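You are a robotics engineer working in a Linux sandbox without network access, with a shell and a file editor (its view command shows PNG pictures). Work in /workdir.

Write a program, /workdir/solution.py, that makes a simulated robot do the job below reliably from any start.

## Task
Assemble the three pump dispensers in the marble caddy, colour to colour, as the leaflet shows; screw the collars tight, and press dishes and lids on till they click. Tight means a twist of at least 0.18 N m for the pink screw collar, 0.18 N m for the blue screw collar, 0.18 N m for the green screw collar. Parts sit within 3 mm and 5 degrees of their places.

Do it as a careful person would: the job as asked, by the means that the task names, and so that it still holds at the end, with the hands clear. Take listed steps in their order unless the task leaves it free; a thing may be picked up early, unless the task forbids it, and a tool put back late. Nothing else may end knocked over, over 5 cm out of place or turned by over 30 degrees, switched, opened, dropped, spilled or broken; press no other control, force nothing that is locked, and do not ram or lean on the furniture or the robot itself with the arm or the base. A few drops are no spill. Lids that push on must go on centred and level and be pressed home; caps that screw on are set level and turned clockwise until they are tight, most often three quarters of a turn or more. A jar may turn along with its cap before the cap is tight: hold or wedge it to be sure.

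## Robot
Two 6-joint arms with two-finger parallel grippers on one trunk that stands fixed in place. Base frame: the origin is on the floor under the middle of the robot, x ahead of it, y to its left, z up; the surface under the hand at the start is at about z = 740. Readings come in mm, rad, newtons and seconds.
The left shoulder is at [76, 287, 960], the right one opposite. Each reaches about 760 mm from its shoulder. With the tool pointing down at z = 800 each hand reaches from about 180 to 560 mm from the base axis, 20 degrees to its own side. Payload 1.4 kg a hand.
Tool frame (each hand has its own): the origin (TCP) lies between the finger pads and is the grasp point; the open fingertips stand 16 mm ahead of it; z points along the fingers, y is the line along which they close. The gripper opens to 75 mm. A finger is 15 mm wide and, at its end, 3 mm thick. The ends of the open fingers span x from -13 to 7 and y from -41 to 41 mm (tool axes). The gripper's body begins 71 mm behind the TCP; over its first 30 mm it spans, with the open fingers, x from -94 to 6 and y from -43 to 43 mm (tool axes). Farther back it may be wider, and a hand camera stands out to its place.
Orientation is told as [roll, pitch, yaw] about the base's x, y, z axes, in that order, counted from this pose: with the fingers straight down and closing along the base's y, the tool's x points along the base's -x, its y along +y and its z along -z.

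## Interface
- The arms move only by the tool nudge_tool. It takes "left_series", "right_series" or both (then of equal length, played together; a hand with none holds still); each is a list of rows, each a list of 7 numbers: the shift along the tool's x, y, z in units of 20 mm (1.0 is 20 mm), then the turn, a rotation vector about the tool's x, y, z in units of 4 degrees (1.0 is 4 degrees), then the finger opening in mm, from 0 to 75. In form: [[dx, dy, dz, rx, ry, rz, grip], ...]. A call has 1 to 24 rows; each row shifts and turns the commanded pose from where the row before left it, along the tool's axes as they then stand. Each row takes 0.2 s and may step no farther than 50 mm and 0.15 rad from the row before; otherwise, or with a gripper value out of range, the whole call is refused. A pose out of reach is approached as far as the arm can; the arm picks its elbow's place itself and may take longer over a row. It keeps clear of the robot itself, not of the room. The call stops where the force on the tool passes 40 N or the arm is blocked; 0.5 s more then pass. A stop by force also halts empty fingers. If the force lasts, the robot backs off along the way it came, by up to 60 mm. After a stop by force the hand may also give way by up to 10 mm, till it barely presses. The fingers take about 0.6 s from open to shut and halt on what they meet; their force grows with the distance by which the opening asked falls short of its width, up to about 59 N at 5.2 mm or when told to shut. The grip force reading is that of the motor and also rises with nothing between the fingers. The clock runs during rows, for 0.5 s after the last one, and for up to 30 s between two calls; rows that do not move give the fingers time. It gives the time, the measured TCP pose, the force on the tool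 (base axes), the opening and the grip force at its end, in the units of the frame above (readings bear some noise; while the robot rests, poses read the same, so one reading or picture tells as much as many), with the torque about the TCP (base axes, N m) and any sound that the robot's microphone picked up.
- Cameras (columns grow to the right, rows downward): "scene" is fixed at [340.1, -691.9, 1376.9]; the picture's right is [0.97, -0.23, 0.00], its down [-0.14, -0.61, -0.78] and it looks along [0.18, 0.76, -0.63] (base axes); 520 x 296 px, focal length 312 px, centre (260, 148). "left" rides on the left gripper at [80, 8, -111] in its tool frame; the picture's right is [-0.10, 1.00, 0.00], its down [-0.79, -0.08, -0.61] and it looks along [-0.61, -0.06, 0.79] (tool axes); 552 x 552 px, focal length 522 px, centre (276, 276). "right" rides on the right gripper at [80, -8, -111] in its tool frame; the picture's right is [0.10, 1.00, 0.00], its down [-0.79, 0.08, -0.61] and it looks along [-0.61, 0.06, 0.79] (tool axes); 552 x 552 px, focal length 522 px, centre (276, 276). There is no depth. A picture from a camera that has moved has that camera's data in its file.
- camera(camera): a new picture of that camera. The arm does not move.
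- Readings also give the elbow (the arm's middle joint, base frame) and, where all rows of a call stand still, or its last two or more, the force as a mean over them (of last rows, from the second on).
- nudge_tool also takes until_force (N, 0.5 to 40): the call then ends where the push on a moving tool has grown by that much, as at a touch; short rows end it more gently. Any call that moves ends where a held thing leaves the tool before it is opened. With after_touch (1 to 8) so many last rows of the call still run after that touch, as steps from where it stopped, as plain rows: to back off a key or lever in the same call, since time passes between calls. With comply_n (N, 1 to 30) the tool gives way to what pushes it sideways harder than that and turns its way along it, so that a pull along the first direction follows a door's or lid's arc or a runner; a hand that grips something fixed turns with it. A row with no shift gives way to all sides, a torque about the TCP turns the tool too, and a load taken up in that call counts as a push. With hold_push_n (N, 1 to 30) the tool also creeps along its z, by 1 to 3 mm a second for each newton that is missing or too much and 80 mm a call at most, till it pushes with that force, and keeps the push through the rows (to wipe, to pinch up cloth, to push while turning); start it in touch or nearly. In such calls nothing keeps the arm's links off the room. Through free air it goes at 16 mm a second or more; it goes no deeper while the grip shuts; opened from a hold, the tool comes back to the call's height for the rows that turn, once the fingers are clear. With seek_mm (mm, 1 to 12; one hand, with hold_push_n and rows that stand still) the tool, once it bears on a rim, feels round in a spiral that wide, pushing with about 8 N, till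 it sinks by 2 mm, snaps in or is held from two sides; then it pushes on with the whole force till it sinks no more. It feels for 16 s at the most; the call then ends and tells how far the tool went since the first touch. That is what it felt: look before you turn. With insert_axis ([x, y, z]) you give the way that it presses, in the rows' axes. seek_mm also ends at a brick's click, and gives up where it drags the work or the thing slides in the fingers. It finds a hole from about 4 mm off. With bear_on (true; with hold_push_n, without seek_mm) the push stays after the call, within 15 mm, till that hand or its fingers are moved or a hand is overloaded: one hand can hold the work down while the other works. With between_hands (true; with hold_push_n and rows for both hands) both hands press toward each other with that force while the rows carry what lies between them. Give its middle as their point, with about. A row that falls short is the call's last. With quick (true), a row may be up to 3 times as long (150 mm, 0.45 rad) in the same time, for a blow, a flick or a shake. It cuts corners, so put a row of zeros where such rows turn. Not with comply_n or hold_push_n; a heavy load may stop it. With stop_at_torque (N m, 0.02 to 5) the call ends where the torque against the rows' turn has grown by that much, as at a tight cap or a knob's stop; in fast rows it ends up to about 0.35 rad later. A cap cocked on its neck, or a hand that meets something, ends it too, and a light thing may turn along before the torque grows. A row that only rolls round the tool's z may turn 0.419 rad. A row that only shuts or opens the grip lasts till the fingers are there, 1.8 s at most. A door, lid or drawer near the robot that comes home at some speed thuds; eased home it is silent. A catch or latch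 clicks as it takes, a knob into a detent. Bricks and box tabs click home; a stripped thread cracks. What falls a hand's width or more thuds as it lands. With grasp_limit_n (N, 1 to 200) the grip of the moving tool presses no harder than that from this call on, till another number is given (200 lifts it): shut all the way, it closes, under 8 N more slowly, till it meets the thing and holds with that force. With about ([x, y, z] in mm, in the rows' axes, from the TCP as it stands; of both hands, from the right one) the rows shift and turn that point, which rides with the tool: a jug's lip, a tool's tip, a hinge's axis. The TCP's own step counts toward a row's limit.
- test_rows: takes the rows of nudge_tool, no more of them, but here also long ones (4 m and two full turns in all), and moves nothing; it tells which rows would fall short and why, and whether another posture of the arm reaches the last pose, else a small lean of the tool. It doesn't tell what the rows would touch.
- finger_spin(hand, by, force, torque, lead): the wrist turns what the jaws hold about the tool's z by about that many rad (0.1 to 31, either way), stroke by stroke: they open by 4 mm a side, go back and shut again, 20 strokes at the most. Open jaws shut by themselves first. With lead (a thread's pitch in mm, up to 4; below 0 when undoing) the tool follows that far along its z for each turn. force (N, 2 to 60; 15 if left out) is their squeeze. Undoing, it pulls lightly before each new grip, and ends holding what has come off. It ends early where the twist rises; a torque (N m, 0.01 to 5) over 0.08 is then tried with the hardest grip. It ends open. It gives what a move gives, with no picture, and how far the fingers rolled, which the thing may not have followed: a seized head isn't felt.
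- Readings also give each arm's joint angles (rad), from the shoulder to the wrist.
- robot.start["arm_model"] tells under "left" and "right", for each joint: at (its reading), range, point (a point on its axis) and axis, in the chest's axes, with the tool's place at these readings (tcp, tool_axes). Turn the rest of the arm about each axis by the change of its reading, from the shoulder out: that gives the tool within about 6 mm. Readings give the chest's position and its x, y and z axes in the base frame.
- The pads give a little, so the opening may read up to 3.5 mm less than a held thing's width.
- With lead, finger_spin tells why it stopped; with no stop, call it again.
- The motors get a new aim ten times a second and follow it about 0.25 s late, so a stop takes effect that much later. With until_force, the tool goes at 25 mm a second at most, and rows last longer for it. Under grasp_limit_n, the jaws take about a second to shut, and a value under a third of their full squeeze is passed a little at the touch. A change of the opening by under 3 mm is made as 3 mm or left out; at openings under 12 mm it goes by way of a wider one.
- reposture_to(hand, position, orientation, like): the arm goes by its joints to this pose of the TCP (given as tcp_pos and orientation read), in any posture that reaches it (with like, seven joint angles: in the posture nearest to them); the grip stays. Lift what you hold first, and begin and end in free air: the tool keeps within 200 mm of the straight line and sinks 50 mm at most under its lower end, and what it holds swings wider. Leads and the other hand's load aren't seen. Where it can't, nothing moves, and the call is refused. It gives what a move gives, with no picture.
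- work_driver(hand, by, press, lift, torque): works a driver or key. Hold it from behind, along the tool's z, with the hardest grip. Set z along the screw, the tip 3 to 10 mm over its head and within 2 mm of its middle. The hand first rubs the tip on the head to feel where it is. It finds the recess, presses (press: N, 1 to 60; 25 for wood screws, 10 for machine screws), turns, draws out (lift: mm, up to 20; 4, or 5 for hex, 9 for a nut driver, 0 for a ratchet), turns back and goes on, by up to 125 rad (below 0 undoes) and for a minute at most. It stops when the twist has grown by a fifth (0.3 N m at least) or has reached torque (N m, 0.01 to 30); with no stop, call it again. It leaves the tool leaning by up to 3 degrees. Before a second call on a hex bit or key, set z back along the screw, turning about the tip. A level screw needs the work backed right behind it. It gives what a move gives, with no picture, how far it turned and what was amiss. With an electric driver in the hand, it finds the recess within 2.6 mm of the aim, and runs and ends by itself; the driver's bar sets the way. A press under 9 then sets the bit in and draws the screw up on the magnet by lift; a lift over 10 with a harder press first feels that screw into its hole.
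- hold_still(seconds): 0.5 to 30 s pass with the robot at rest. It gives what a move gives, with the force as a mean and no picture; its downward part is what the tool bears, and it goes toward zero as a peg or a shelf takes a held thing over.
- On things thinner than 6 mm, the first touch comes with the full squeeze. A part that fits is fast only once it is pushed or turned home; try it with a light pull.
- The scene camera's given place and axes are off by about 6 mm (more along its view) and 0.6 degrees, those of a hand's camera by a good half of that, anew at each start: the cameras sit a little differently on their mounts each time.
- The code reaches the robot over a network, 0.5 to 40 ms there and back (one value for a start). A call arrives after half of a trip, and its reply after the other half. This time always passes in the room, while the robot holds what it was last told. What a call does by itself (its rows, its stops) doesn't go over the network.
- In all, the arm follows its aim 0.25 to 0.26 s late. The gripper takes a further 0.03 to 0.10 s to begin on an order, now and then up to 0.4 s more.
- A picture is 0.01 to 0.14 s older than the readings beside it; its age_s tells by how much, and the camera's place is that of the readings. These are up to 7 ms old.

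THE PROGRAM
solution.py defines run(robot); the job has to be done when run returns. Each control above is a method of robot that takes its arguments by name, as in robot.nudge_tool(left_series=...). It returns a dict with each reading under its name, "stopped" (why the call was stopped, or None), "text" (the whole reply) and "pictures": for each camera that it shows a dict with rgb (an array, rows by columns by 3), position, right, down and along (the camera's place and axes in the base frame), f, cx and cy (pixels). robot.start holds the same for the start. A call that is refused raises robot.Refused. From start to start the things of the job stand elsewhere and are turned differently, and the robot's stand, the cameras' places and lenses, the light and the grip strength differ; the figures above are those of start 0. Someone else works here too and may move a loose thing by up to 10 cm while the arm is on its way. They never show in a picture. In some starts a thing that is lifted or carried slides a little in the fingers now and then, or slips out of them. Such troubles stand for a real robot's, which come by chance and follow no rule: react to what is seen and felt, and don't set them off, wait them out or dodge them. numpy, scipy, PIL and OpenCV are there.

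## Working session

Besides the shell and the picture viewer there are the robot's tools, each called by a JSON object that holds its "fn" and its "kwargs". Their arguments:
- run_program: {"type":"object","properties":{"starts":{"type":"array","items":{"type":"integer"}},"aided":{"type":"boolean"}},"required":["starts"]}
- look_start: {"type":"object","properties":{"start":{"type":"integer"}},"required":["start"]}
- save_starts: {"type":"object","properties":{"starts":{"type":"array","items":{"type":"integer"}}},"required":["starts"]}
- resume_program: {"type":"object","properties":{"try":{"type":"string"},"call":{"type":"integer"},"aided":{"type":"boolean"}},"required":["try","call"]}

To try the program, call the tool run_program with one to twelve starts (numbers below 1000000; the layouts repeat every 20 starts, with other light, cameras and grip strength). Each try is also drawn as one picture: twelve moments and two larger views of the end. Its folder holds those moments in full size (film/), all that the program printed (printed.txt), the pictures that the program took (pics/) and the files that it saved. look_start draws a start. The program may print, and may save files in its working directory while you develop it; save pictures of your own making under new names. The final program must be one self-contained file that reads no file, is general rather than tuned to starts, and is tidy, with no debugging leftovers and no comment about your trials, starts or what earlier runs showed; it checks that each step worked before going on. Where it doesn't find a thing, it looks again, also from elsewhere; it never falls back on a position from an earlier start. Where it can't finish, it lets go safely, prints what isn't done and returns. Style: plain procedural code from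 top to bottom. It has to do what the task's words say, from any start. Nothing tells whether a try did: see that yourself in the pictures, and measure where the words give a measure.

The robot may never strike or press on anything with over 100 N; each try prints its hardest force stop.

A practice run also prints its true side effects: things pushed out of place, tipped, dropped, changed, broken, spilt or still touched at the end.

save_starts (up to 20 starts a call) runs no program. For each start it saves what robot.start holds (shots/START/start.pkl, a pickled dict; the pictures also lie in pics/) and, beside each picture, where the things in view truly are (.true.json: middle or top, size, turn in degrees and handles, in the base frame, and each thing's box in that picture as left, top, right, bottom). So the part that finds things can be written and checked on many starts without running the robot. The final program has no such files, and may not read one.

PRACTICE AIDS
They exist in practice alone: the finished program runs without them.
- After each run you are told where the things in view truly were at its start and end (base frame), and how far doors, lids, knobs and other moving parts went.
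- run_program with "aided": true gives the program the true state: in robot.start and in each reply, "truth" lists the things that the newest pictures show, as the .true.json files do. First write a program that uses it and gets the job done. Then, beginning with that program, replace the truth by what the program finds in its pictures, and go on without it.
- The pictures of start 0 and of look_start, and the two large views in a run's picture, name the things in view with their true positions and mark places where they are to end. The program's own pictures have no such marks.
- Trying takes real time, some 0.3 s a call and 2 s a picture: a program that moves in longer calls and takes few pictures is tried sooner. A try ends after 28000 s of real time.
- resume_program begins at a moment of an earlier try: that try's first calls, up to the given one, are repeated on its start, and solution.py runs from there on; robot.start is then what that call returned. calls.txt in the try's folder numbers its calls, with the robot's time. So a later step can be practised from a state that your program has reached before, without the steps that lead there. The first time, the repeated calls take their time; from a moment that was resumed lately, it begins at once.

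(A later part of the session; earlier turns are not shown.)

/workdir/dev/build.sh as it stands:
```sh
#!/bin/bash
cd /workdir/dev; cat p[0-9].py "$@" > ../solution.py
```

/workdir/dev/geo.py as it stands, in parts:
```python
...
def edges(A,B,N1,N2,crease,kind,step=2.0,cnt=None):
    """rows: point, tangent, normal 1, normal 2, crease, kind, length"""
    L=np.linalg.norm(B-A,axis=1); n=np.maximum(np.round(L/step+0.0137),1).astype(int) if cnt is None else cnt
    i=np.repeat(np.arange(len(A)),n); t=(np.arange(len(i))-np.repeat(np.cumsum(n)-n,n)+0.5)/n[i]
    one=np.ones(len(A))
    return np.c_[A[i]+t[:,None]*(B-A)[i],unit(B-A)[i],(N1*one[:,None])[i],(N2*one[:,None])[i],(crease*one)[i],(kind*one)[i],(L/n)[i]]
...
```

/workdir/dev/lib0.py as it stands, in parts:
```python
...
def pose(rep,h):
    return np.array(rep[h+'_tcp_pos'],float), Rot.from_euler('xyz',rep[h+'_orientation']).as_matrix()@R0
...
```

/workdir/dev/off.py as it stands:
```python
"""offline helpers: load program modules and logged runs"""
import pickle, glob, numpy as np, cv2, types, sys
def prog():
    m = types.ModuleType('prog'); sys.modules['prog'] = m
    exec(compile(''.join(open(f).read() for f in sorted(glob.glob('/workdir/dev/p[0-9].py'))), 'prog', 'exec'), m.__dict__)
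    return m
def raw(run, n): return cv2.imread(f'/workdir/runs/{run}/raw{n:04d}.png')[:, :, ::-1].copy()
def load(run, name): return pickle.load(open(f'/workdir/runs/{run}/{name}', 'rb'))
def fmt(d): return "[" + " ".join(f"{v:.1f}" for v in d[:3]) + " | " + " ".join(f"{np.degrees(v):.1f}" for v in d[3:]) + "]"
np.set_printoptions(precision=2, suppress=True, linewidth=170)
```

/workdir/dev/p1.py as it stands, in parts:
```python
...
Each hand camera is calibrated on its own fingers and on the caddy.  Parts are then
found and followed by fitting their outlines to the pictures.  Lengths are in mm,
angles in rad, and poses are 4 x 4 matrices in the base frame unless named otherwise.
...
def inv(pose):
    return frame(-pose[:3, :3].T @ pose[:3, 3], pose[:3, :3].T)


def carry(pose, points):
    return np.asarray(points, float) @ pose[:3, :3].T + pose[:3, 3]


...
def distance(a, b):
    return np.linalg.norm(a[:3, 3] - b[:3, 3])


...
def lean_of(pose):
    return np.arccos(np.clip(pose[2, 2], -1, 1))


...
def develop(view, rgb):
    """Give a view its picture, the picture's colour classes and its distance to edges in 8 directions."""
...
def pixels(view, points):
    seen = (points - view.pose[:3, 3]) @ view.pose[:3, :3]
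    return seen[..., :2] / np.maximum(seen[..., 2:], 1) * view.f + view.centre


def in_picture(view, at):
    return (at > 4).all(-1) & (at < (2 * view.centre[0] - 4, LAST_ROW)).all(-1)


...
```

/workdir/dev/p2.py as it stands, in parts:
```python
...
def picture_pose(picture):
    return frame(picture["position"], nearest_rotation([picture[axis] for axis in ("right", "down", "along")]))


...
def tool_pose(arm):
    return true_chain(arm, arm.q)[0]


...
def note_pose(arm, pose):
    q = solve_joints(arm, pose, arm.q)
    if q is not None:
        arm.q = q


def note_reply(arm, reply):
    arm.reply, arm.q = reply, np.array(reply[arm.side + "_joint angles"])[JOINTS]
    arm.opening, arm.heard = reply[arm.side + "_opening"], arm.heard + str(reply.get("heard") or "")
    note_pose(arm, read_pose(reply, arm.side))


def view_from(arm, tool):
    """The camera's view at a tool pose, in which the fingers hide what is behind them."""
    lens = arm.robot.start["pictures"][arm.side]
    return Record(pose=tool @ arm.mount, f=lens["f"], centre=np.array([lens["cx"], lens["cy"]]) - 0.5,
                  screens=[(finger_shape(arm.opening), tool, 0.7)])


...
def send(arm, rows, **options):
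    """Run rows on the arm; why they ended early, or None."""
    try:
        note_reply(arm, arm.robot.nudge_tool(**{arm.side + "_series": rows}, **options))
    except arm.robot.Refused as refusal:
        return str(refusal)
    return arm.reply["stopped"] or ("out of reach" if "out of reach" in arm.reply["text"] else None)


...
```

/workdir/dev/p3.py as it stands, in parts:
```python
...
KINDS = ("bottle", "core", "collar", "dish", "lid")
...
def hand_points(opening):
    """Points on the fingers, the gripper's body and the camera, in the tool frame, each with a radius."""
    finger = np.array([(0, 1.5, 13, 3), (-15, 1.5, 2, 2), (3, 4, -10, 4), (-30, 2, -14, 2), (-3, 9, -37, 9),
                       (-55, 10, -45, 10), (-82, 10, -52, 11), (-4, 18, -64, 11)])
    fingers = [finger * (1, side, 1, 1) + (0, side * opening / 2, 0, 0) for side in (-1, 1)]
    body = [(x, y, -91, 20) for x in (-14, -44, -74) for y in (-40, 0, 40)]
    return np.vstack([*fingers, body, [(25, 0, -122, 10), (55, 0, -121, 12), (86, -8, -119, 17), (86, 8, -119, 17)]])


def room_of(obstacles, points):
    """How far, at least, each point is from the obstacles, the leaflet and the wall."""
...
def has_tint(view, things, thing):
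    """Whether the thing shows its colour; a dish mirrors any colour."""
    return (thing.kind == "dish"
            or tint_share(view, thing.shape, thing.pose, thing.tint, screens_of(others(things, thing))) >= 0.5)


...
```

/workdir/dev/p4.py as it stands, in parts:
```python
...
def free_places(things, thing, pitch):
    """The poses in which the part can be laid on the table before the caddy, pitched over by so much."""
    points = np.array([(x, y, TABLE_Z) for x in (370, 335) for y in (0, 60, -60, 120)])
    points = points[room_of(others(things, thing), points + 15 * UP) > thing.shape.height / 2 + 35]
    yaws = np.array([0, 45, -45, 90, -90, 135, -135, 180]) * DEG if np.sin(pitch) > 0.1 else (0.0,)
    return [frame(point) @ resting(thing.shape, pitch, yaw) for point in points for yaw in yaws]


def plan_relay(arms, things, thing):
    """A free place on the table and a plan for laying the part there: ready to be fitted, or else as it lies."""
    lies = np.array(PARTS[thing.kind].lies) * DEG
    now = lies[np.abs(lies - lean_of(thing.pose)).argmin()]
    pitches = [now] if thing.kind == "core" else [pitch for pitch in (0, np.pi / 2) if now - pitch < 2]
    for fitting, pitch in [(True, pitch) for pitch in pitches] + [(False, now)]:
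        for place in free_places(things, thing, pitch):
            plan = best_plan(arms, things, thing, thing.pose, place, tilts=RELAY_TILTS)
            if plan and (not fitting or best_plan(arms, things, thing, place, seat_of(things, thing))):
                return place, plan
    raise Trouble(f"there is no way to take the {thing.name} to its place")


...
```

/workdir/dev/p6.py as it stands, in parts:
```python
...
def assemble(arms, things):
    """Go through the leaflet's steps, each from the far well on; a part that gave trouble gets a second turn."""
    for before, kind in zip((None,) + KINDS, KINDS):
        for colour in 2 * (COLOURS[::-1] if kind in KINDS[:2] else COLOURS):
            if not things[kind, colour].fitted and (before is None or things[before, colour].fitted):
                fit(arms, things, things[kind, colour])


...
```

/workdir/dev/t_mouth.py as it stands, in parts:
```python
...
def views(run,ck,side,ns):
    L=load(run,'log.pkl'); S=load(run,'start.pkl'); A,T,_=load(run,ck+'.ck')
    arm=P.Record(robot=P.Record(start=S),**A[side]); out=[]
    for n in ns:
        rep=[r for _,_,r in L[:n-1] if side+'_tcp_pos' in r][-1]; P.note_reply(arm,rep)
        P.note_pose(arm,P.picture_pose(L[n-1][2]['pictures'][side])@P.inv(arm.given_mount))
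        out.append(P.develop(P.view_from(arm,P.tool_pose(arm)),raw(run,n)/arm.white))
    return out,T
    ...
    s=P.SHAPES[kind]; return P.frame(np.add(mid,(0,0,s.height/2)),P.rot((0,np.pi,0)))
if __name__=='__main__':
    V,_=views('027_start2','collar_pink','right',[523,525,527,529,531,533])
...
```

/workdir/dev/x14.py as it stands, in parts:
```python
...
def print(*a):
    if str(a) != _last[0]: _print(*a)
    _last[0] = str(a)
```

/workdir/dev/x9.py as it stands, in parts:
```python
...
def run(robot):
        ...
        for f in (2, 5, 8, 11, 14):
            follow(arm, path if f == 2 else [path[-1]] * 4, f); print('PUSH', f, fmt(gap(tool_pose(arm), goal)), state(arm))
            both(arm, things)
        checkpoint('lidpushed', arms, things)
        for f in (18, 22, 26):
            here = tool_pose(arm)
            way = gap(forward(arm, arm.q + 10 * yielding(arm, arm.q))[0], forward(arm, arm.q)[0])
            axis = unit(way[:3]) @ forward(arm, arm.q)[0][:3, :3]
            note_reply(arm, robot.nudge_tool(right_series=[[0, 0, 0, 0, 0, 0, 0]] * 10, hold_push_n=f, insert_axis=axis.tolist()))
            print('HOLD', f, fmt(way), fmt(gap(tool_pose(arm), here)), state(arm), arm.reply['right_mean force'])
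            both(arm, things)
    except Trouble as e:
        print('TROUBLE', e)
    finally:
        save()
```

```bash
cd /workdir; n=$(grep -n "FOUND green lid (\[370.0, -3.0" runs/032_start131/trace.txt | head -1 | cut -d: -f1); sed -n "$((n-22)),$((n+16))p" runs/032_start131/trace.txt | cut -c1-170 | grep -v "^PLAN green lid None"; echo ======; n=$(grep -n "FOUND blue collar (\[367" runs/032_start128/trace.txt | head -1 | cut -d: -f1); sed -n "$n,$((n+120))p" runs/032_start128/trace.txt | cut -c1-170 | grep -E "PLAN.*side|grip|>>>|FAIL|push"
```

```text
PLAN green lid {'side': 'right', 'cost': 19.2, 'tilt': 230.0, 'roll': 0.0, 'swing': 0.0, 'pick_yaw': 29.2, 'place_yaw': 135.0} 0.6s
PLAN green lid {'side': 'left', 'cost': 19.0, 'tilt': 145.0, 'roll': 0.0, 'swing': 0.0, 'pick_yaw': -134.0, 'place_yaw': -90.0} 0.6s
PLAN green lid {'side': 'right', 'cost': 21.3, 'tilt': 145.0, 'roll': 0.0, 'swing': 0.0, 'pick_yaw': 134.2, 'place_yaw': -0.0} 0.4s
PLAN green lid {'side': 'right', 'cost': 19.0, 'tilt': 145.0, 'roll': 0.0, 'swing': 0.0, 'pick_yaw': 134.2, 'place_yaw': 45.0} 0.5s
PLAN green lid {'side': 'right', 'cost': 17.8, 'tilt': 145.0, 'roll': 0.0, 'swing': 0.0, 'pick_yaw': 134.2, 'place_yaw': 90.0} 0.6s
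PLAN green lid {'side': 'right', 'cost': 18.3, 'tilt': 145.0, 'roll': 0.0, 'swing': 0.0, 'pick_yaw': 134.2, 'place_yaw': 0.0} 0.4s
PLAN green lid {'side': 'right', 'cost': 20.2, 'tilt': 145.0, 'roll': 0.0, 'swing': 0.0, 'pick_yaw': 134.2, 'place_yaw': -45.0} 0.7s
PLAN green lid {'side': 'right', 'cost': 12.8, 'tilt': 60.0, 'roll': 0.0, 'swing': 0.0, 'pick_yaw': -45.0, 'place_yaw': 33.0} 1.7s
 #1170 t=3423 tool [370.73   3.68 822.25] open 60.6
     green lid ok q 1.00 n 96 tint 0.00 [0.5 -1.6 2.7 | -0.9 0.0 -0.0]
>>> the green lid is not where it was
 #1173 t=3430 tool [ 272.47 -116.05  949.41] open 74.5
 #1175 t=3437 tool [316.51   9.2  905.68] open 74.5
 #1177 t=3442 tool [321.52 -41.02 901.3 ] open 74.5
 #1179 t=3446 tool [363.62 -62.4  906.44] open 74.5
FOUND green lid ([370.0, -3.0, 761.0], 180, '') truth [([370.0, -5.0, 759.0], -12.0, 180)] 5s 8 calls
PLAN green lid {'side': 'right', 'cost': 19.9, 'tilt': 145.0, 'roll': 0.0, 'swing': 0.0, 'pick_yaw': 133.7, 'place_yaw': 0.0} 0.4s
PLAN green lid {'side': 'right', 'cost': 18.1, 'tilt': 145.0, 'roll': 0.0, 'swing': 0.0, 'pick_yaw': 133.7, 'place_yaw': 45.0} 0.5s
PLAN green lid {'side': 'right', 'cost': 18.2, 'tilt': 235.0, 'roll': 0.0, 'swing': 0.0, 'pick_yaw': 28.7, 'place_yaw': 135.0} 0.7s
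PLAN green lid {'side': 'right', 'cost': 20.9, 'tilt': 140.0, 'roll': 0.0, 'swing': 0.0, 'pick_yaw': 133.7, 'place_yaw': 90.0} 0.6s
PLAN green lid {'side': 'left', 'cost': 21.3, 'tilt': 145.0, 'roll': 0.0, 'swing': 0.0, 'pick_yaw': -134.3, 'place_yaw': -90.0} 0.7s
PLAN green lid {'side': 'right', 'cost': 22.0, 'tilt': 145.0, 'roll': 0.0, 'swing': 0.0, 'pick_yaw': 133.7, 'place_yaw': -0.0} 0.4s
PLAN green lid {'side': 'right', 'cost': 18.5, 'tilt': 145.0, 'roll': 0.0, 'swing': 0.0, 'pick_yaw': 133.7, 'place_yaw': 45.0} 0.5s
PLAN green lid {'side': 'right', 'cost': 19.7, 'tilt': 145.0, 'roll': 0.0, 'swing': 0.0, 'pick_yaw': 133.7, 'place_yaw': 90.0} 0.6s
======
PLAN blue collar {'side': 'right', 'cost': 8.4, 'tilt': 200.0, 'roll': 0.0, 'swing': 0.0, 'pick_yaw': -89.0, 'place_yaw': 68.6} 3.1s
  grip 37.0 35.9 part in tool [ 2.07 -2.11  6.85]
  push 3.0 rows 18 F [-0.8, -0.9, -0.2] T [-0.01, -0.03, -0.02] yaw 69
PLAN blue collar {'side': 'right', 'cost': 6.6, 'tilt': 200.0, 'roll': 0.0, 'swing': 0.0, 'pick_yaw': 53.5, 'place_yaw': 53.6} 3.5s
  grip 37.0 34.5 part in tool [0.63 0.1  7.45]
  push 3.0 rows 18 F [-1.2, -1.4, 1.5] T [0.02, 0.0, 0.0] yaw 53
PLAN blue collar {'side': 'right', 'cost': 7.0, 'tilt': 205.0, 'roll': 0.0, 'swing': 0.0, 'pick_yaw': 68.5, 'place_yaw': 53.6} 3.9s
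  grip 37.0 34.6 part in tool [ 2.06 -0.11  8.03]
  push 3.0 rows 18 F [0.5, 1.8, 0.1] T [-0.01, 0.02, 0.01] yaw 53
PLAN blue collar {'side': 'right', 'cost': 6.6, 'tilt': 200.0, 'roll': 0.0, 'swing': 0.0, 'pick_yaw': 53.6, 'place_yaw': 68.6} 4.0s
  grip 37.0 34.7 part in tool [0.93 1.11 6.81]
  push 3.0 rows 18 F [-0.5, -1.0, 0.9] T [0.03, -0.03, 0.04] yaw 69
>>> there is no way to hold the blue collar
PLAN blue collar {'side': 'right', 'cost': 7.4, 'tilt': 200.0, 'roll': 0.0, 'swing': 0.0, 'pick_yaw': 68.4, 'place_yaw': 68.6} 4.2s
  grip 37.0 35.8 part in tool [2.94 0.03 6.74]
  push 3.0 rows 19 F [-0.8, -0.8, -0.2] T [-0.05, 0.02, 0.0] yaw 69
PLAN blue collar {'side': 'right', 'cost': 7.3, 'tilt': 200.0, 'roll': 0.0, 'swing': 0.0, 'pick_yaw': 68.5, 'place_yaw': 68.6} 4.1s
  grip 37.0 34.7 part in tool [0.34 0.16 7.26]
  push 3.0 rows 18 F [-0.2, -0.6, 0.0] T [-0.05, 0.03, 0.01] yaw 69
PLAN blue collar {'side': 'right', 'cost': 7.6, 'tilt': 200.0, 'roll': 0.0, 'swing': 0.0, 'pick_yaw': 83.6, 'place_yaw': 68.6} 3.7s
  grip 37.0 35.6 part in tool [0.77 0.8  8.01]
  push 3.0 rows 19 F [0.5, 0.1, -0.2] T [-0.03, 0.02, -0.01] yaw 69
PLAN blue collar {'side': 'right', 'cost': 7.5, 'tilt': 200.0, 'roll': 0.0, 'swing': 0.0, 'pick_yaw': 68.6, 'place_yaw': 53.6} 3.6s
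```

```bash
cd /workdir; ./py - <<'E'
from off import *
L=load('032_start128','log.pkl')
for name,kw,rep in L[138:147]:
    if name=='nudge_tool':
        print(rep['n'],len(kw.get('right_series',[])),rep['right_tcp_pos'],rep['right_orientation'],rep['right_wrist_force'],rep['right_ft_torque'],rep['right_joint angles'],rep['right_elbow']); print('   ',rep['text'][:230].replace('\n',' | '))
a=raw('032_start131',1170); b=raw('032_start128',144)
cv2.imwrite('/tmp/m.png',np.hstack([a,b])[:,:,::-1])
E
```

```text
139 1 [347.9, -3.6, 827.4] [0.564, 0.391, -0.475] [0.1, 0.7, -1.2] [-0.03, 0.0, -0.02] [0.485, 0.581, 0.0, 1.969, 0.279, 0.963, 1.173] [205.9, -223.0, 1181.1]
    clock: 296.3 | left_tcp_pos: [325.0, 329.0, 992.2] | left_orientation: [-0.056, -0.33, 0.017] | left_wrist_force: [0.4, 0.6, 1.3] | left_mean force: [0.52, -0.27, 0.22] | left_ft_torque: [0.02, 0.02, 0.04] | left_opening: 61.5 | left_grip_force
141 8 [348.4, 3.0, 800.4] [0.578, 0.409, -0.491] [-1.9, -2.8, 4.1] [-0.15, -0.42, -0.34] [0.494, 0.661, 0.0, 1.99, 0.154, 0.953, 1.216] [219.8, -214.0, 1168.2]
    clock: 298.7 | left_tcp_pos: [324.9, 329.0, 992.1] | left_orientation: [-0.056, -0.33, 0.017] | left_wrist_force: [1.2, -0.3, 0.8] | left_ft_torque: [0.0, -0.02, 0.0] | left_opening: 61.5 | left_grip_force: 0.1 | left_joint angles: [-0.15, -0.1
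143 8 [348.9, 3.8, 797.9] [0.613, 0.408, -0.471] [-9.3, -9.0, 15.8] [-0.54, -1.82, -1.53] [0.489, 0.67, 0.0, 2.007, 0.099, 0.932, 1.213] [222.0, -213.0, 1167.1]
    clock: 301.1 | left_tcp_pos: [324.9, 329.1, 992.1] | left_orientation: [-0.056, -0.33, 0.017] | left_wrist_force: [0.5, 0.1, -0.2] | left_mean force: [0.68, -0.15, 0.15] | left_ft_torque: [-0.02, -0.02, -0.01] | left_opening: 61.5 | left_grip_f
145 7 [348.2, 3.1, 799.1] [0.613, 0.424, -0.459] [-11.1, -11.7, 18.6] [-0.6, -2.12, -1.85] [0.485, 0.677, 0.0, 1.993, 0.126, 0.915, 1.199] [223.7, -213.9, 1166.1]
    clock: 303.2 | left_tcp_pos: [324.8, 329.1, 992.1] | left_orientation: [-0.056, -0.33, 0.017] | left_wrist_force: [0.6, -0.1, 1.2] | left_ft_torque: [0.02, -0.01, 0.02] | left_opening: 61.5 | left_grip_force: 0.0 | left_joint angles: [-0.15, -0
146 9 [347.0, 1.6, 885.3] [0.609, 0.431, -0.459] [-0.6, 0.3, -0.2] [0.01, -0.02, -0.02] [0.482, 0.461, 0.0, 1.918, 0.426, 0.909, 1.194] [182.0, -235.9, 1196.0]
    clock: 305.5 | left_tcp_pos: [324.8, 329.1, 992.0] | left_orientation: [-0.056, -0.33, 0.017] | left_wrist_force: [0.3, -0.3, 0.0] | left_ft_torque: [0.04, 0.0, 0.02] | left_opening: 61.5 | left_grip_force: 0.1 | left_joint angles: [-0.15, -0.1
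147 22 [273.5, -33.6, 954.0] [-0.017, -0.29, 0.944] [-0.4, -0.2, -1.4] [0.0, -0.02, -0.03] [0.902, 0.166, 0.0, 1.738, 0.946, 1.578, -0.04] [99.1, -250.0, 1219.8]
    clock: 310.5 | left_tcp_pos: [324.7, 329.1, 992.0] | left_orientation: [-0.056, -0.33, 0.017] | left_wrist_force: [0.1, -0.6, 1.1] | left_mean force: [0.45, -0.08, 0.2] | left_ft_torque: [0.02, -0.01, 0.01] | left_opening: 61.5 | left_grip_forc
```

View /tmp/m.png

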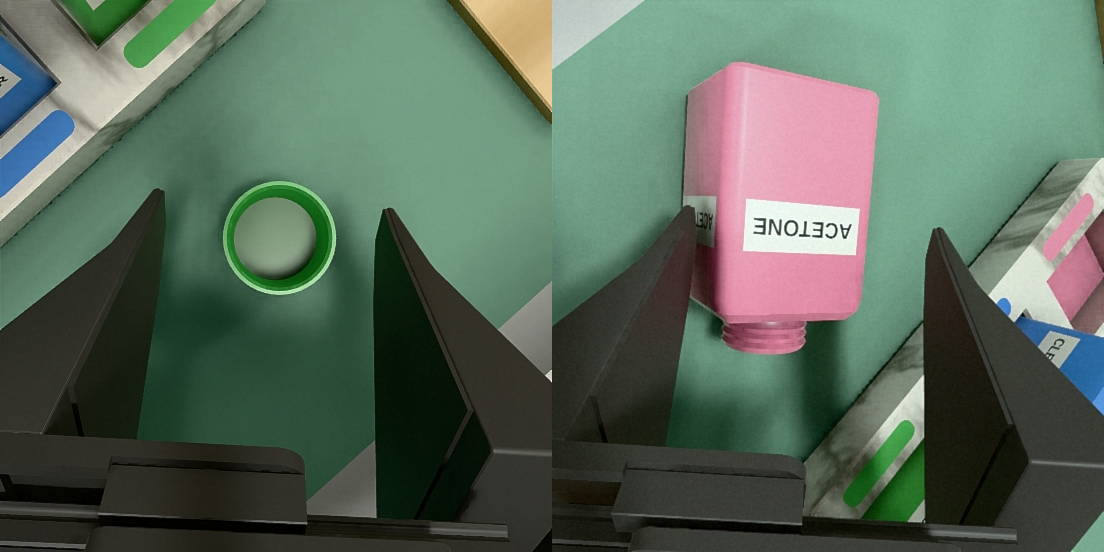

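```bash
cd /workdir; ./py - <<'E'
from off import *
P=prog()
L=load('032_start128','log.pkl')
A,T,n=load('032_start128','core_green.ck')
arm=P.Record(**A['right'])
bottle=T['bottle','green']; print(bottle.pose[:3,3])
for name,kw,rep in L:
    if name=='nudge_tool' and 'right_series' in kw and np.linalg.norm(rep['right_wrist_force'])>14 and rep['n']<330:
        P.note_reply(arm,rep); tool=P.tool_pose(arm)
        F=np.array(rep['right_wrist_force']);Tq=np.array(rep['right_ft_torque'])*1000
        r=np.cross(F,Tq)/(F@F); u=F/np.linalg.norm(F)
        s=np.arange(-80,80,2.)[:,None]; pts=tool[:3,3]+r+s*u
        d=P.room_of([bottle],pts); k=np.flatnonzero(d<1)
        hand=P.hand_points(70); hp=P.carry(tool,hand[:,:3]); room=P.room_of([bottle],hp)-hand[:,3]
        print(rep['n'],F,'dir tool',u@tool[:3,:3],'model room',room.min().round(1),hand[room.argmin()], 'min d',d.min().round(1),'exit pt in tool',P.carry(P.inv(tool),pts[k[-1] if len(k) else d.argmin()]))
        e=P.carry(P.inv(tool),P.carry(bottle.pose,bottle.shape.edges[:,:3])); e=e[(e[:,2]<-60)]
        print('    bottle pts nearest in y:',e[np.argsort(np.abs(e[:,1]))[:3]].round().tolist(), 'x range',e[:,0].min().round(),e[:,0].max().round())
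E
```

```text
[474.65 -24.02 748.85]
143 [-9.3 -9.  15.8] dir tool [ 0.5  -0.23 -0.84] model room 5.8 [-82.  45. -52.  11.] min d -21.0 exit pt in tool [-100.68   51.06  -45.17]
    bottle pts nearest in y: [[-99.0, 80.0, -60.0], [-101.0, 80.0, -61.0], [-96.0, 81.0, -60.0]] x range -107.0 -96.0
145 [-11.1 -11.7  18.6] dir tool [ 0.49 -0.26 -0.83] model room 5.7 [-82.  45. -52.  11.] min d -19.9 exit pt in tool [-98.97  51.91 -42.66]
    bottle pts nearest in y: [[-97.0, 79.0, -60.0], [-100.0, 79.0, -60.0], [-99.0, 79.0, -61.0]] x range -108.0 -95.0
160 [-9.9 -9.2 15.4] dir tool [ 0.5  -0.27 -0.82] model room 6.0 [-82.  45. -52.  11.] min d -21.8 exit pt in tool [-98.73  52.97 -44.17]
    bottle pts nearest in y: [[-99.0, 80.0, -60.0], [-100.0, 81.0, -61.0], [-102.0, 81.0, -60.0]] x range -107.0 -96.0
162 [-11.  -11.   18.1] dir tool [ 0.5  -0.26 -0.83] model room 6.0 [-82.  45. -52.  11.] min d -18.4 exit pt in tool [-98.64  52.63 -37.19]
    bottle pts nearest in y: [[-100.0, 80.0, -60.0], [-99.0, 80.0, -61.0], [-100.0, 81.0, -61.0]] x range -107.0 -95.0
184 [ -9.6 -10.2  16.1] dir tool [ 0.47 -0.27 -0.84] model room 5.4 [-82.  45. -52.  11.] min d -20.1 exit pt in tool [-97.71  52.31 -42.97]
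    bottle pts nearest in y: [[-97.0, 78.0, -60.0], [-100.0, 79.0, -60.0], [-99.0, 79.0, -61.0]] x range -107.0 -95.0
186 [-11.9 -12.4  18.3] dir tool [ 0.48 -0.3  -0.83] model room 5.3 [-82.  45. -52.  11.] min d -20.1 exit pt in tool [-98.28  52.3  -41.42]
    bottle pts nearest in y: [[-98.0, 78.0, -60.0], [-100.0, 79.0, -60.0], [-99.0, 79.0, -61.0]] x range -108.0 -95.0
188 [-11.  -11.2  18. ] dir tool [ 0.49 -0.26 -0.83] model room 5.4 [-82.  45. -52.  11.] min d -18.2 exit pt in tool [-98.33  52.47 -35.82]
    bottle pts nearest in y: [[-101.0, 79.0, -60.0], [-99.0, 79.0, -61.0], [-101.0, 80.0, -61.0]] x range -108.0 -95.0
208 [-10.1  -8.6  17. ] dir tool [ 0.53 -0.21 -0.82] model room 4.7 [-82.  45. -52.  11.] min d -18.4 exit pt in tool [-99.61  49.63 -38.14]
    bottle pts nearest in y: [[-100.0, 79.0, -60.0], [-96.0, 80.0, -60.0], [-102.0, 80.0, -61.0]] x range -106.0 -96.0
210 [-12.2 -11.9  17.7] dir tool [ 0.49 -0.3  -0.81] model room 4.5 [-82.  45. -52.  11.] min d -21.3 exit pt in tool [-96.92  51.34 -43.54]
    bottle pts nearest in y: [[-99.0, 78.0, -60.0], [-100.0, 79.0, -61.0], [-101.0, 79.0, -60.0]] x range -107.0 -96.0
212 [-12.2 -12.3  19.5] dir tool [ 0.5  -0.27 -0.83] model room 4.3 [-82.  45. -52.  11.] min d -18.9 exit pt in tool [-97.74  52.06 -37.03]
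    bottle pts nearest in y: [[-97.0, 78.0, -60.0], [-99.0, 78.0, -60.0], [-98.0, 78.0, -61.0]] x range -107.0 -94.0
231 [-10.9 -11.4  17.2] dir tool [ 0.48 -0.29 -0.83] model room 4.4 [-82.  45. -52.  11.] min d -20.5 exit pt in tool [-96.52  51.92 -44.26]
    bottle pts nearest in y: [[-98.0, 78.0, -60.0], [-100.0, 79.0, -61.0], [-95.0, 80.0, -60.0]] x range -106.0 -95.0
233 [-11.3 -12.   19.2] dir tool [ 0.49 -0.25 -0.84] model room 4.3 [-82.  45. -52.  11.] min d -22.9 exit pt in tool [-98.58  51.46 -50.98]
    bottle pts nearest in y: [[-99.0, 78.0, -60.0], [-98.0, 78.0, -61.0], [-100.0, 79.0, -61.0]] x range -106.0 -94.0
265 [-10.2  -9.9  16.3] dir tool [ 0.51 -0.26 -0.82] model room 4.1 [-82.  45. -52.  11.] min d -18.3 exit pt in tool [-98.92  49.7  -35.46]
    bottle pts nearest in y: [[-98.0, 76.0, -60.0], [-100.0, 77.0, -60.0], [-99.0, 77.0, -61.0]] x range -108.0 -95.0
267 [-10.6 -11.5  18.7] dir tool [ 0.48 -0.24 -0.84] model room 4.2 [-82.  45. -52.  11.] min d -20.9 exit pt in tool [-97.06  50.51 -48.39]
    bottle pts nearest in y: [[-99.0, 76.0, -60.0], [-98.0, 76.0, -61.0], [-100.0, 77.0, -61.0]] x range -108.0 -94.0
```

```bash
cd /workdir; grep -n -A60 "DROP pink dish" runs/032_start131/trace.txt | grep -E "#|FOUND" | head -32 | awk '{print $2,$3,$4,$5,$6,$7,$8}' | cut -c1-60 | paste - - ; cat > dev/t_dish.py <<'E'
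from off import *
import re
P=prog()
run='032_start131'
L=load(run,'log.pkl'); A,T,n0=load(run,'dish_pink.ck'); start=load(run,'start.pkl')
arm=P.Record(**A['right']); arm.robot=P.Record(start=start)
def view_at(n):
    for name,kw,rep in L[:n][::-1]:
        if name=='nudge_tool': P.note_reply(arm,rep); break
    pic=L[n-1][2]['pictures']['right']
    P.note_pose(arm,P.picture_pose(pic)@P.inv(arm.given_mount))
    return P.develop(P.view_from(arm,P.tool_pose(arm)),raw(run,n)/arm.white)
if __name__=='__main__':
    ims=[]
    for name,kw,rep in L[n0+8:n0+110]:
        if name=='camera' and kw['camera']=='right':
            v=view_at(rep['n']); at=P.pixels(v,np.array([564,-263,755.]))
            if P.in_picture(v,at) and len(ims)<16:
                im=cv2.copyMakeBorder(raw(run,rep['n']),60,60,60,60,0); x,y=np.round(at).astype(int)
                c=cv2.resize(im[y:y+120,x:x+120],(240,240))[::-1,::-1].copy(); cv2.putText(c,str(rep['n']),(4,18),0,0.6,(255,0,0),2); ims.append(c)
    while len(ims)%4: ims.append(ims[0]*0)
    cv2.imwrite('/tmp/m.png',np.vstack([np.hstack(ims[k:k+4]) for k in range(0,len(ims),4)])[:,:,::-1]); print(len(ims))
E
./py dev/t_dish.py
```

```text
#675 t=1331 tool [ 344.31 -226.85 951.07]	#677 t=1340 tool [ 328.95 -281.19 947.48]
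#679 t=1351 tool [ 353.83 -318.88 948.58]	#681 t=1362 tool [ 352.57 -146.42 947.41]
#683 t=1374 tool [ 406.59 -241.82 949.2	#685 t=1384 tool [ 294.19 -264.2 950.34]
#687 t=1394 tool [ 355.12 -135.68 947.15]	#689 t=1406 tool [ 260.1 -151.04 948.61]
#691 t=1421 tool [ 448.36 -183.53 950.95]	#693 t=1437 tool [ 216.06 -116.67 947.68]
#695 t=1454 tool [210.83 -30.56 889.26] open	#697 t=1459 tool [ 441.94 -340.4 949.89]
#699 t=1474 tool [362.78 -11.09 945.24] open	pink dish None truth [([443.0, -327.0, 757.0],
#702 t=1488 tool [ 365.52 -210.08 948.55]	#704 t=1499 tool [ 357.98 -272.39 949.26]
#706 t=1510 tool [ 386.19 -310.27 948.56]	#708 t=1524 tool [ 378.05 -123.25 947.95]
#710 t=1536 tool [ 431.25 -215.07 948.84]	#712 t=1548 tool [ 314.73 -268.35 948.19]
#714 t=1561 tool [458.31 -48.56 891.04] open	#716 t=1565 tool [446.91 -77.45 885.31] open
#718 t=1569 tool [ 474.12 -118.99 892.81]	#720 t=1574 tool [ 381.28 -102.64 945.56]
#722 t=1586 tool [ 276.45 -142.71 948.2	#724 t=1598 tool [ 465.63 -172.95 951.46]
#726 t=1612 tool [ 237.03 -111.54 948.17]	#728 t=1627 tool [354.27 107.82 892.58] open
#730 t=1632 tool [384.78 83.48 889.02] open	#732 t=1636 tool [421.34 53.14 889.39] open
#735 t=1642 tool [ 221.35 -244.05 945.38]	#737 t=1656 tool [381.05 -44.17 888.84] open
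16
```

View /tmp/m.png

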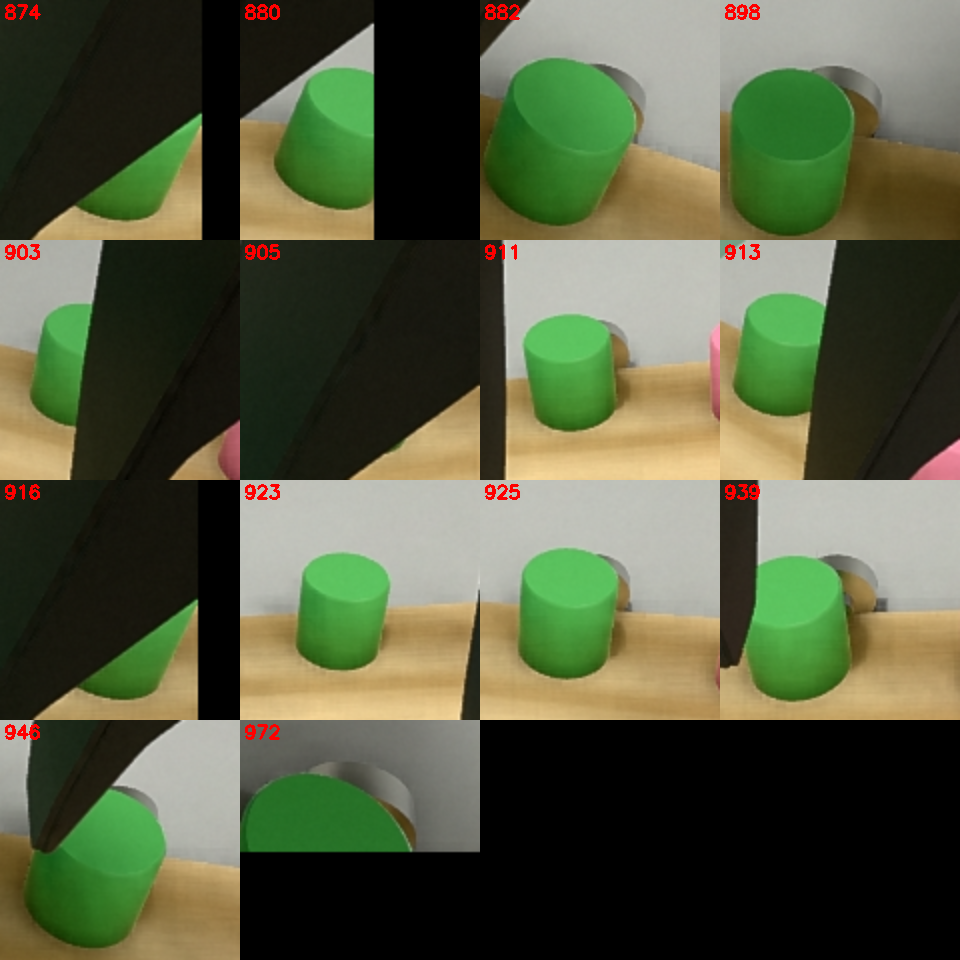

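```bash
cd /workdir; ./py - <<'E'
import glob
files={p:open(p).read() for p in sorted(glob.glob('/workdir/dev/p[0-9].py'))}
def rep(a,b):
    hits=[p for p,s in files.items() if a in s]
    assert len(hits)==1 and files[hits[0]].count(a)==1,(a,hits)
    files[hits[0]]=files[hits[0]].replace(a,b)
rep("(-82, 10, -52, 11)","(-83, 10, -52, 15)")
rep('''    """Whether the thing shows its colour; a dish mirrors any colour."""
    return (thing.kind == "dish"
''','''    """Whether the thing shows its colour; a dish mirrors any colour, and an upturned lid shows its grey liner."""
    return (thing.kind == "dish" or lean_of(thing.pose) > 2.5
''')
rep('''    for fitting, pitch in [(True, pitch) for pitch in pitches] + [(False, now)]:
''','''    cramped = all(distance(place, thing.pose) > 15 for place in free_places(things, thing, now))
    for fitting, pitch in [(True, pitch) for pitch in pitches] + ([(False, now)] if cramped else []):
''')
rep('''    """Go through the leaflet's steps, each from the far well on; a part that gave trouble gets a second turn."""
    for before, kind in zip((None,) + KINDS, KINDS):
''','''    """Go through the leaflet's steps, each from the far well on.

    A part that gave trouble gets another turn within its step, and more once the other parts are out of the way."""
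    for before, kind in 2 * list(zip((None,) + KINDS, KINDS)):
''')
for p,s in files.items(): open(p,'w').write(s)
E
sed -n 1,80p dev/t_plan.py
```

```text
from off import *
import json, time
P=prog(); D=P.DEG
def world(k, shift=(0,0,0)):
    S=pickle.load(open(f'/workdir/shots/{k}/start.pkl','rb'))
    arms={s:P.make_arm(P.Record(start=S),s) for s in ('right','left')}; things=P.make_things()
    T=json.load(open(f'/workdir/shots/{k}/pics/000_scene.true.json'))['things']; dishes=[]
    for t in T:
        pose=P.upright(*t['centre'][:2],t['foot_top_z'][0],t['yaw']*D); w=t['name'].split()
        if 'caddy' in w: things['caddy'].pose=P.upright(483+shift[0],40+shift[1],740,(-90+shift[2])*D)
        elif 'dish' in w: dishes.append(pose)
        elif w[-1] in P.KINDS: things[w[-1],w[0]].pose=pose
    for c,p in zip(P.COLOURS,dishes): things['dish',c].pose=p
    u=-things['bottle','blue'].pose[:3,0]
    for kind,first,order in (('bottle','blue',('pink','green')),('core','pink',('green','blue'))):
        for i,c in enumerate(order): things[kind,c].pose=P.frame(u*75*(i+1))@things[kind,first].pose
    cores=np.array([things['core',c].pose[:2,3] for c in P.COLOURS]); al=np.linalg.svd(cores-cores.mean(0))[2][0]
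    things['rail'].pose=P.upright(*cores.mean(0),748,np.arctan2(al[1],al[0]))
    return arms,things
def go(arm,things,goal,tag):
    r=P.route(arm,things,goal)
    if r is None: print('   NO ROUTE',tag); return
    lw=min(P.leeway(arm,q) for q in r[1:])
    if lw<0: print('   leeway',tag,round(lw,2))
    arm.q=r[-1]
def job(k,shift,verbose):
    arms,things=world(k,shift); out=[]
    rest=lambda a:P.frame((300,a.sign*330,985),P.hand_axes(15*D,0))
    for a in arms.values(): go(a,things,rest(a),'rest')
    for kind in P.KINDS:
        for c in P.COLOURS[::-1] if kind in P.KINDS[:2] else P.COLOURS:
            t=things[kind,c]
            if t.pose is None: continue
            seat=P.seat_of(things,t); p=P.best_plan(arms,things,t,t.pose,seat); tag=''
            if p is None and kind!='core':
                try:
                    place,q=P.plan_relay(arms,things,t); t.pose=place; tag=f'RELAY{place[:2,3].astype(int).tolist()}'; p=P.best_plan(arms,things,t,t.pose,seat)
                except P.Trouble: pass
            if p is None: out.append(f'{t.name} NONE')
            else:
                if verbose or tag or p.tilt>45*D: out.append(f'{c[0]}{kind[:3]}{tag} {p.side[0]}{p.tilt/D:.0f},{p.pick_yaw/D:.0f},{p.place_yaw/D:.0f}({p.cost:.0f})')
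                a=arms[p.side]; g=P.grasp_pose(t,t.pose,p.tilt,p.pick_yaw); go(a,things,P.raised(g,50),t.name+' pick')
                a.q=P.posture(a,P.raised(g,45)); a.held,a.hold,t.origin_yaw=t,P.inv(g)@t.pose,p.pick_yaw
                y=P.placing_yaw(a,things,seat)
                if y is None: print('  no yaw',t.name)
                else:
                    go(a,things,P.raised(P.placing_tool(a,seat,y),P.PARTS[kind].meets-P.PARTS[kind].home+26),t.name+' place')
                a.held=None
            t.pose=seat; t.fitted=True
            if kind=='collar':
                p=P.best_plan(arms,things,t,None,seat,30*D) or P.best_plan(arms,things,t,None,seat,15*D)
                if p is None: out.append('screw NONE')
                elif verbose or p.swing<20*D: out.append(f'screw {p.side[0]}{p.tilt/D:.0f},{p.place_yaw/D:.0f}~{p.swing/D:.0f}({p.cost:.0f})')
            if kind!='bottle':
                b=P.base_of(things,t); b.shape,t.pose=P.joined(b.shape,t.shape,P.home_of(t)),None
    return out
if __name__=='__main__':
    if sys.argv[1]=='nom':
        for k in map(int,sys.argv[2:]):
            t=time.time(); print(k,' '.join(job(k,(0,0,0),True)),f'{time.time()-t:.0f}s',flush=True)
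    else:
        for ang in map(int,sys.argv[2:]):
            sh=(100*np.cos(ang*D),100*np.sin(ang*D),0); t=time.time(); print(ang,' '.join(job(ang//15%20,sh,False)),f'{time.time()-t:.0f}s',flush=True)
```

```bash
cd /workdir; nproc; (./py dev/t_plan.py nom $(seq 0 19) > /tmp/new.txt 2>&1); mkdir -p /tmp/v7; sed 's#/workdir/dev/p\[0-9\].py#/workdir/dev/old/v7/p[0-9].py#' dev/off.py > /tmp/v7/off.py; cp dev/t_plan.py /tmp/v7/; (cd /tmp/v7; /workdir/py t_plan.py nom $(seq 0 19) > /tmp/old.txt 2>&1); diff <(sed -E 's/\([0-9]+\)//g; s/ [0-9]+s$//' /tmp/old.txt) <(sed -E 's/\([0-9]+\)//g; s/ [0-9]+s$//' /tmp/new.txt) | cut -c1-330 | head -30; head -2 /tmp/new.txt; grep -c NONE /tmp/new.txt; grep -E "NO ROUTE|leeway|no yaw" /tmp/new.txt | head
```

```text
2
Still running in the background as job /tmp/bash_jobs.1000/be5720b34833 (pid 10758).
```

```bash
cat /tmp/bash_jobs.1000/be5720b34833/stdout
```

```text
2
0 gbot l25,-18,0(9) bbot l20,-18,0(9) pbot l20,-18,-0(8) gcor l30,13,-38(7) bcor l25,23,-31(6) pcor l20,1,-24(6) pcol r35,98,44(7) screw r35,44~30(3) bcol r25,86,39(7) screw r30,39~30(3) gcol r15,-3,32(6) screw r20,32~30(2) pdis r35,19,44(7) bdis r30,8,39(6) gdis r20,-3,32(5) plid r35,-3,44(6) blid r30,15,39(5) glid r25,6,32(5) 27s
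1 gbot l25,-8,-0(8) bbot l20,-8,0(8) pbot l20,-8,0(8) gcor l30,13,-38(7) bcor l25,24,-31(6) pcor l20,1,-24(6) pcol r35,-53,44(7) screw r35,44~30(3) bcol r25,-66,39(7) screw r30,39~30(3) gcol r15,-5,32(5) screw r20,32~30(2) pdis r35,18,44(7) bdis r30,7,39(6) gdis r20,-4,32(5) plid r35,-3,44(6) blid r30,15,39(5) glid r25,6,32(5) 26s
0
   leeway rest -0.01
   leeway rest -0.0
```

```bash
cd /workdir; dev/build.sh; mkdir -p dev/old/v8; cp dev/p?.py dev/old/v8/; cp solution.py dev/old/v8/solution_final.py; awk 'length>120' solution.py | wc -l; grep -nE "truth|pickle|open\(|trace|harness|DEV" solution.py; ./py -c "import ast;ast.parse(open('solution.py').read())"; md5sum solution.py; wc -l solution.py
```

```text
0
8fe92eb61b4556f701fc896b9d597fd9  solution.py
1617 solution.py
```

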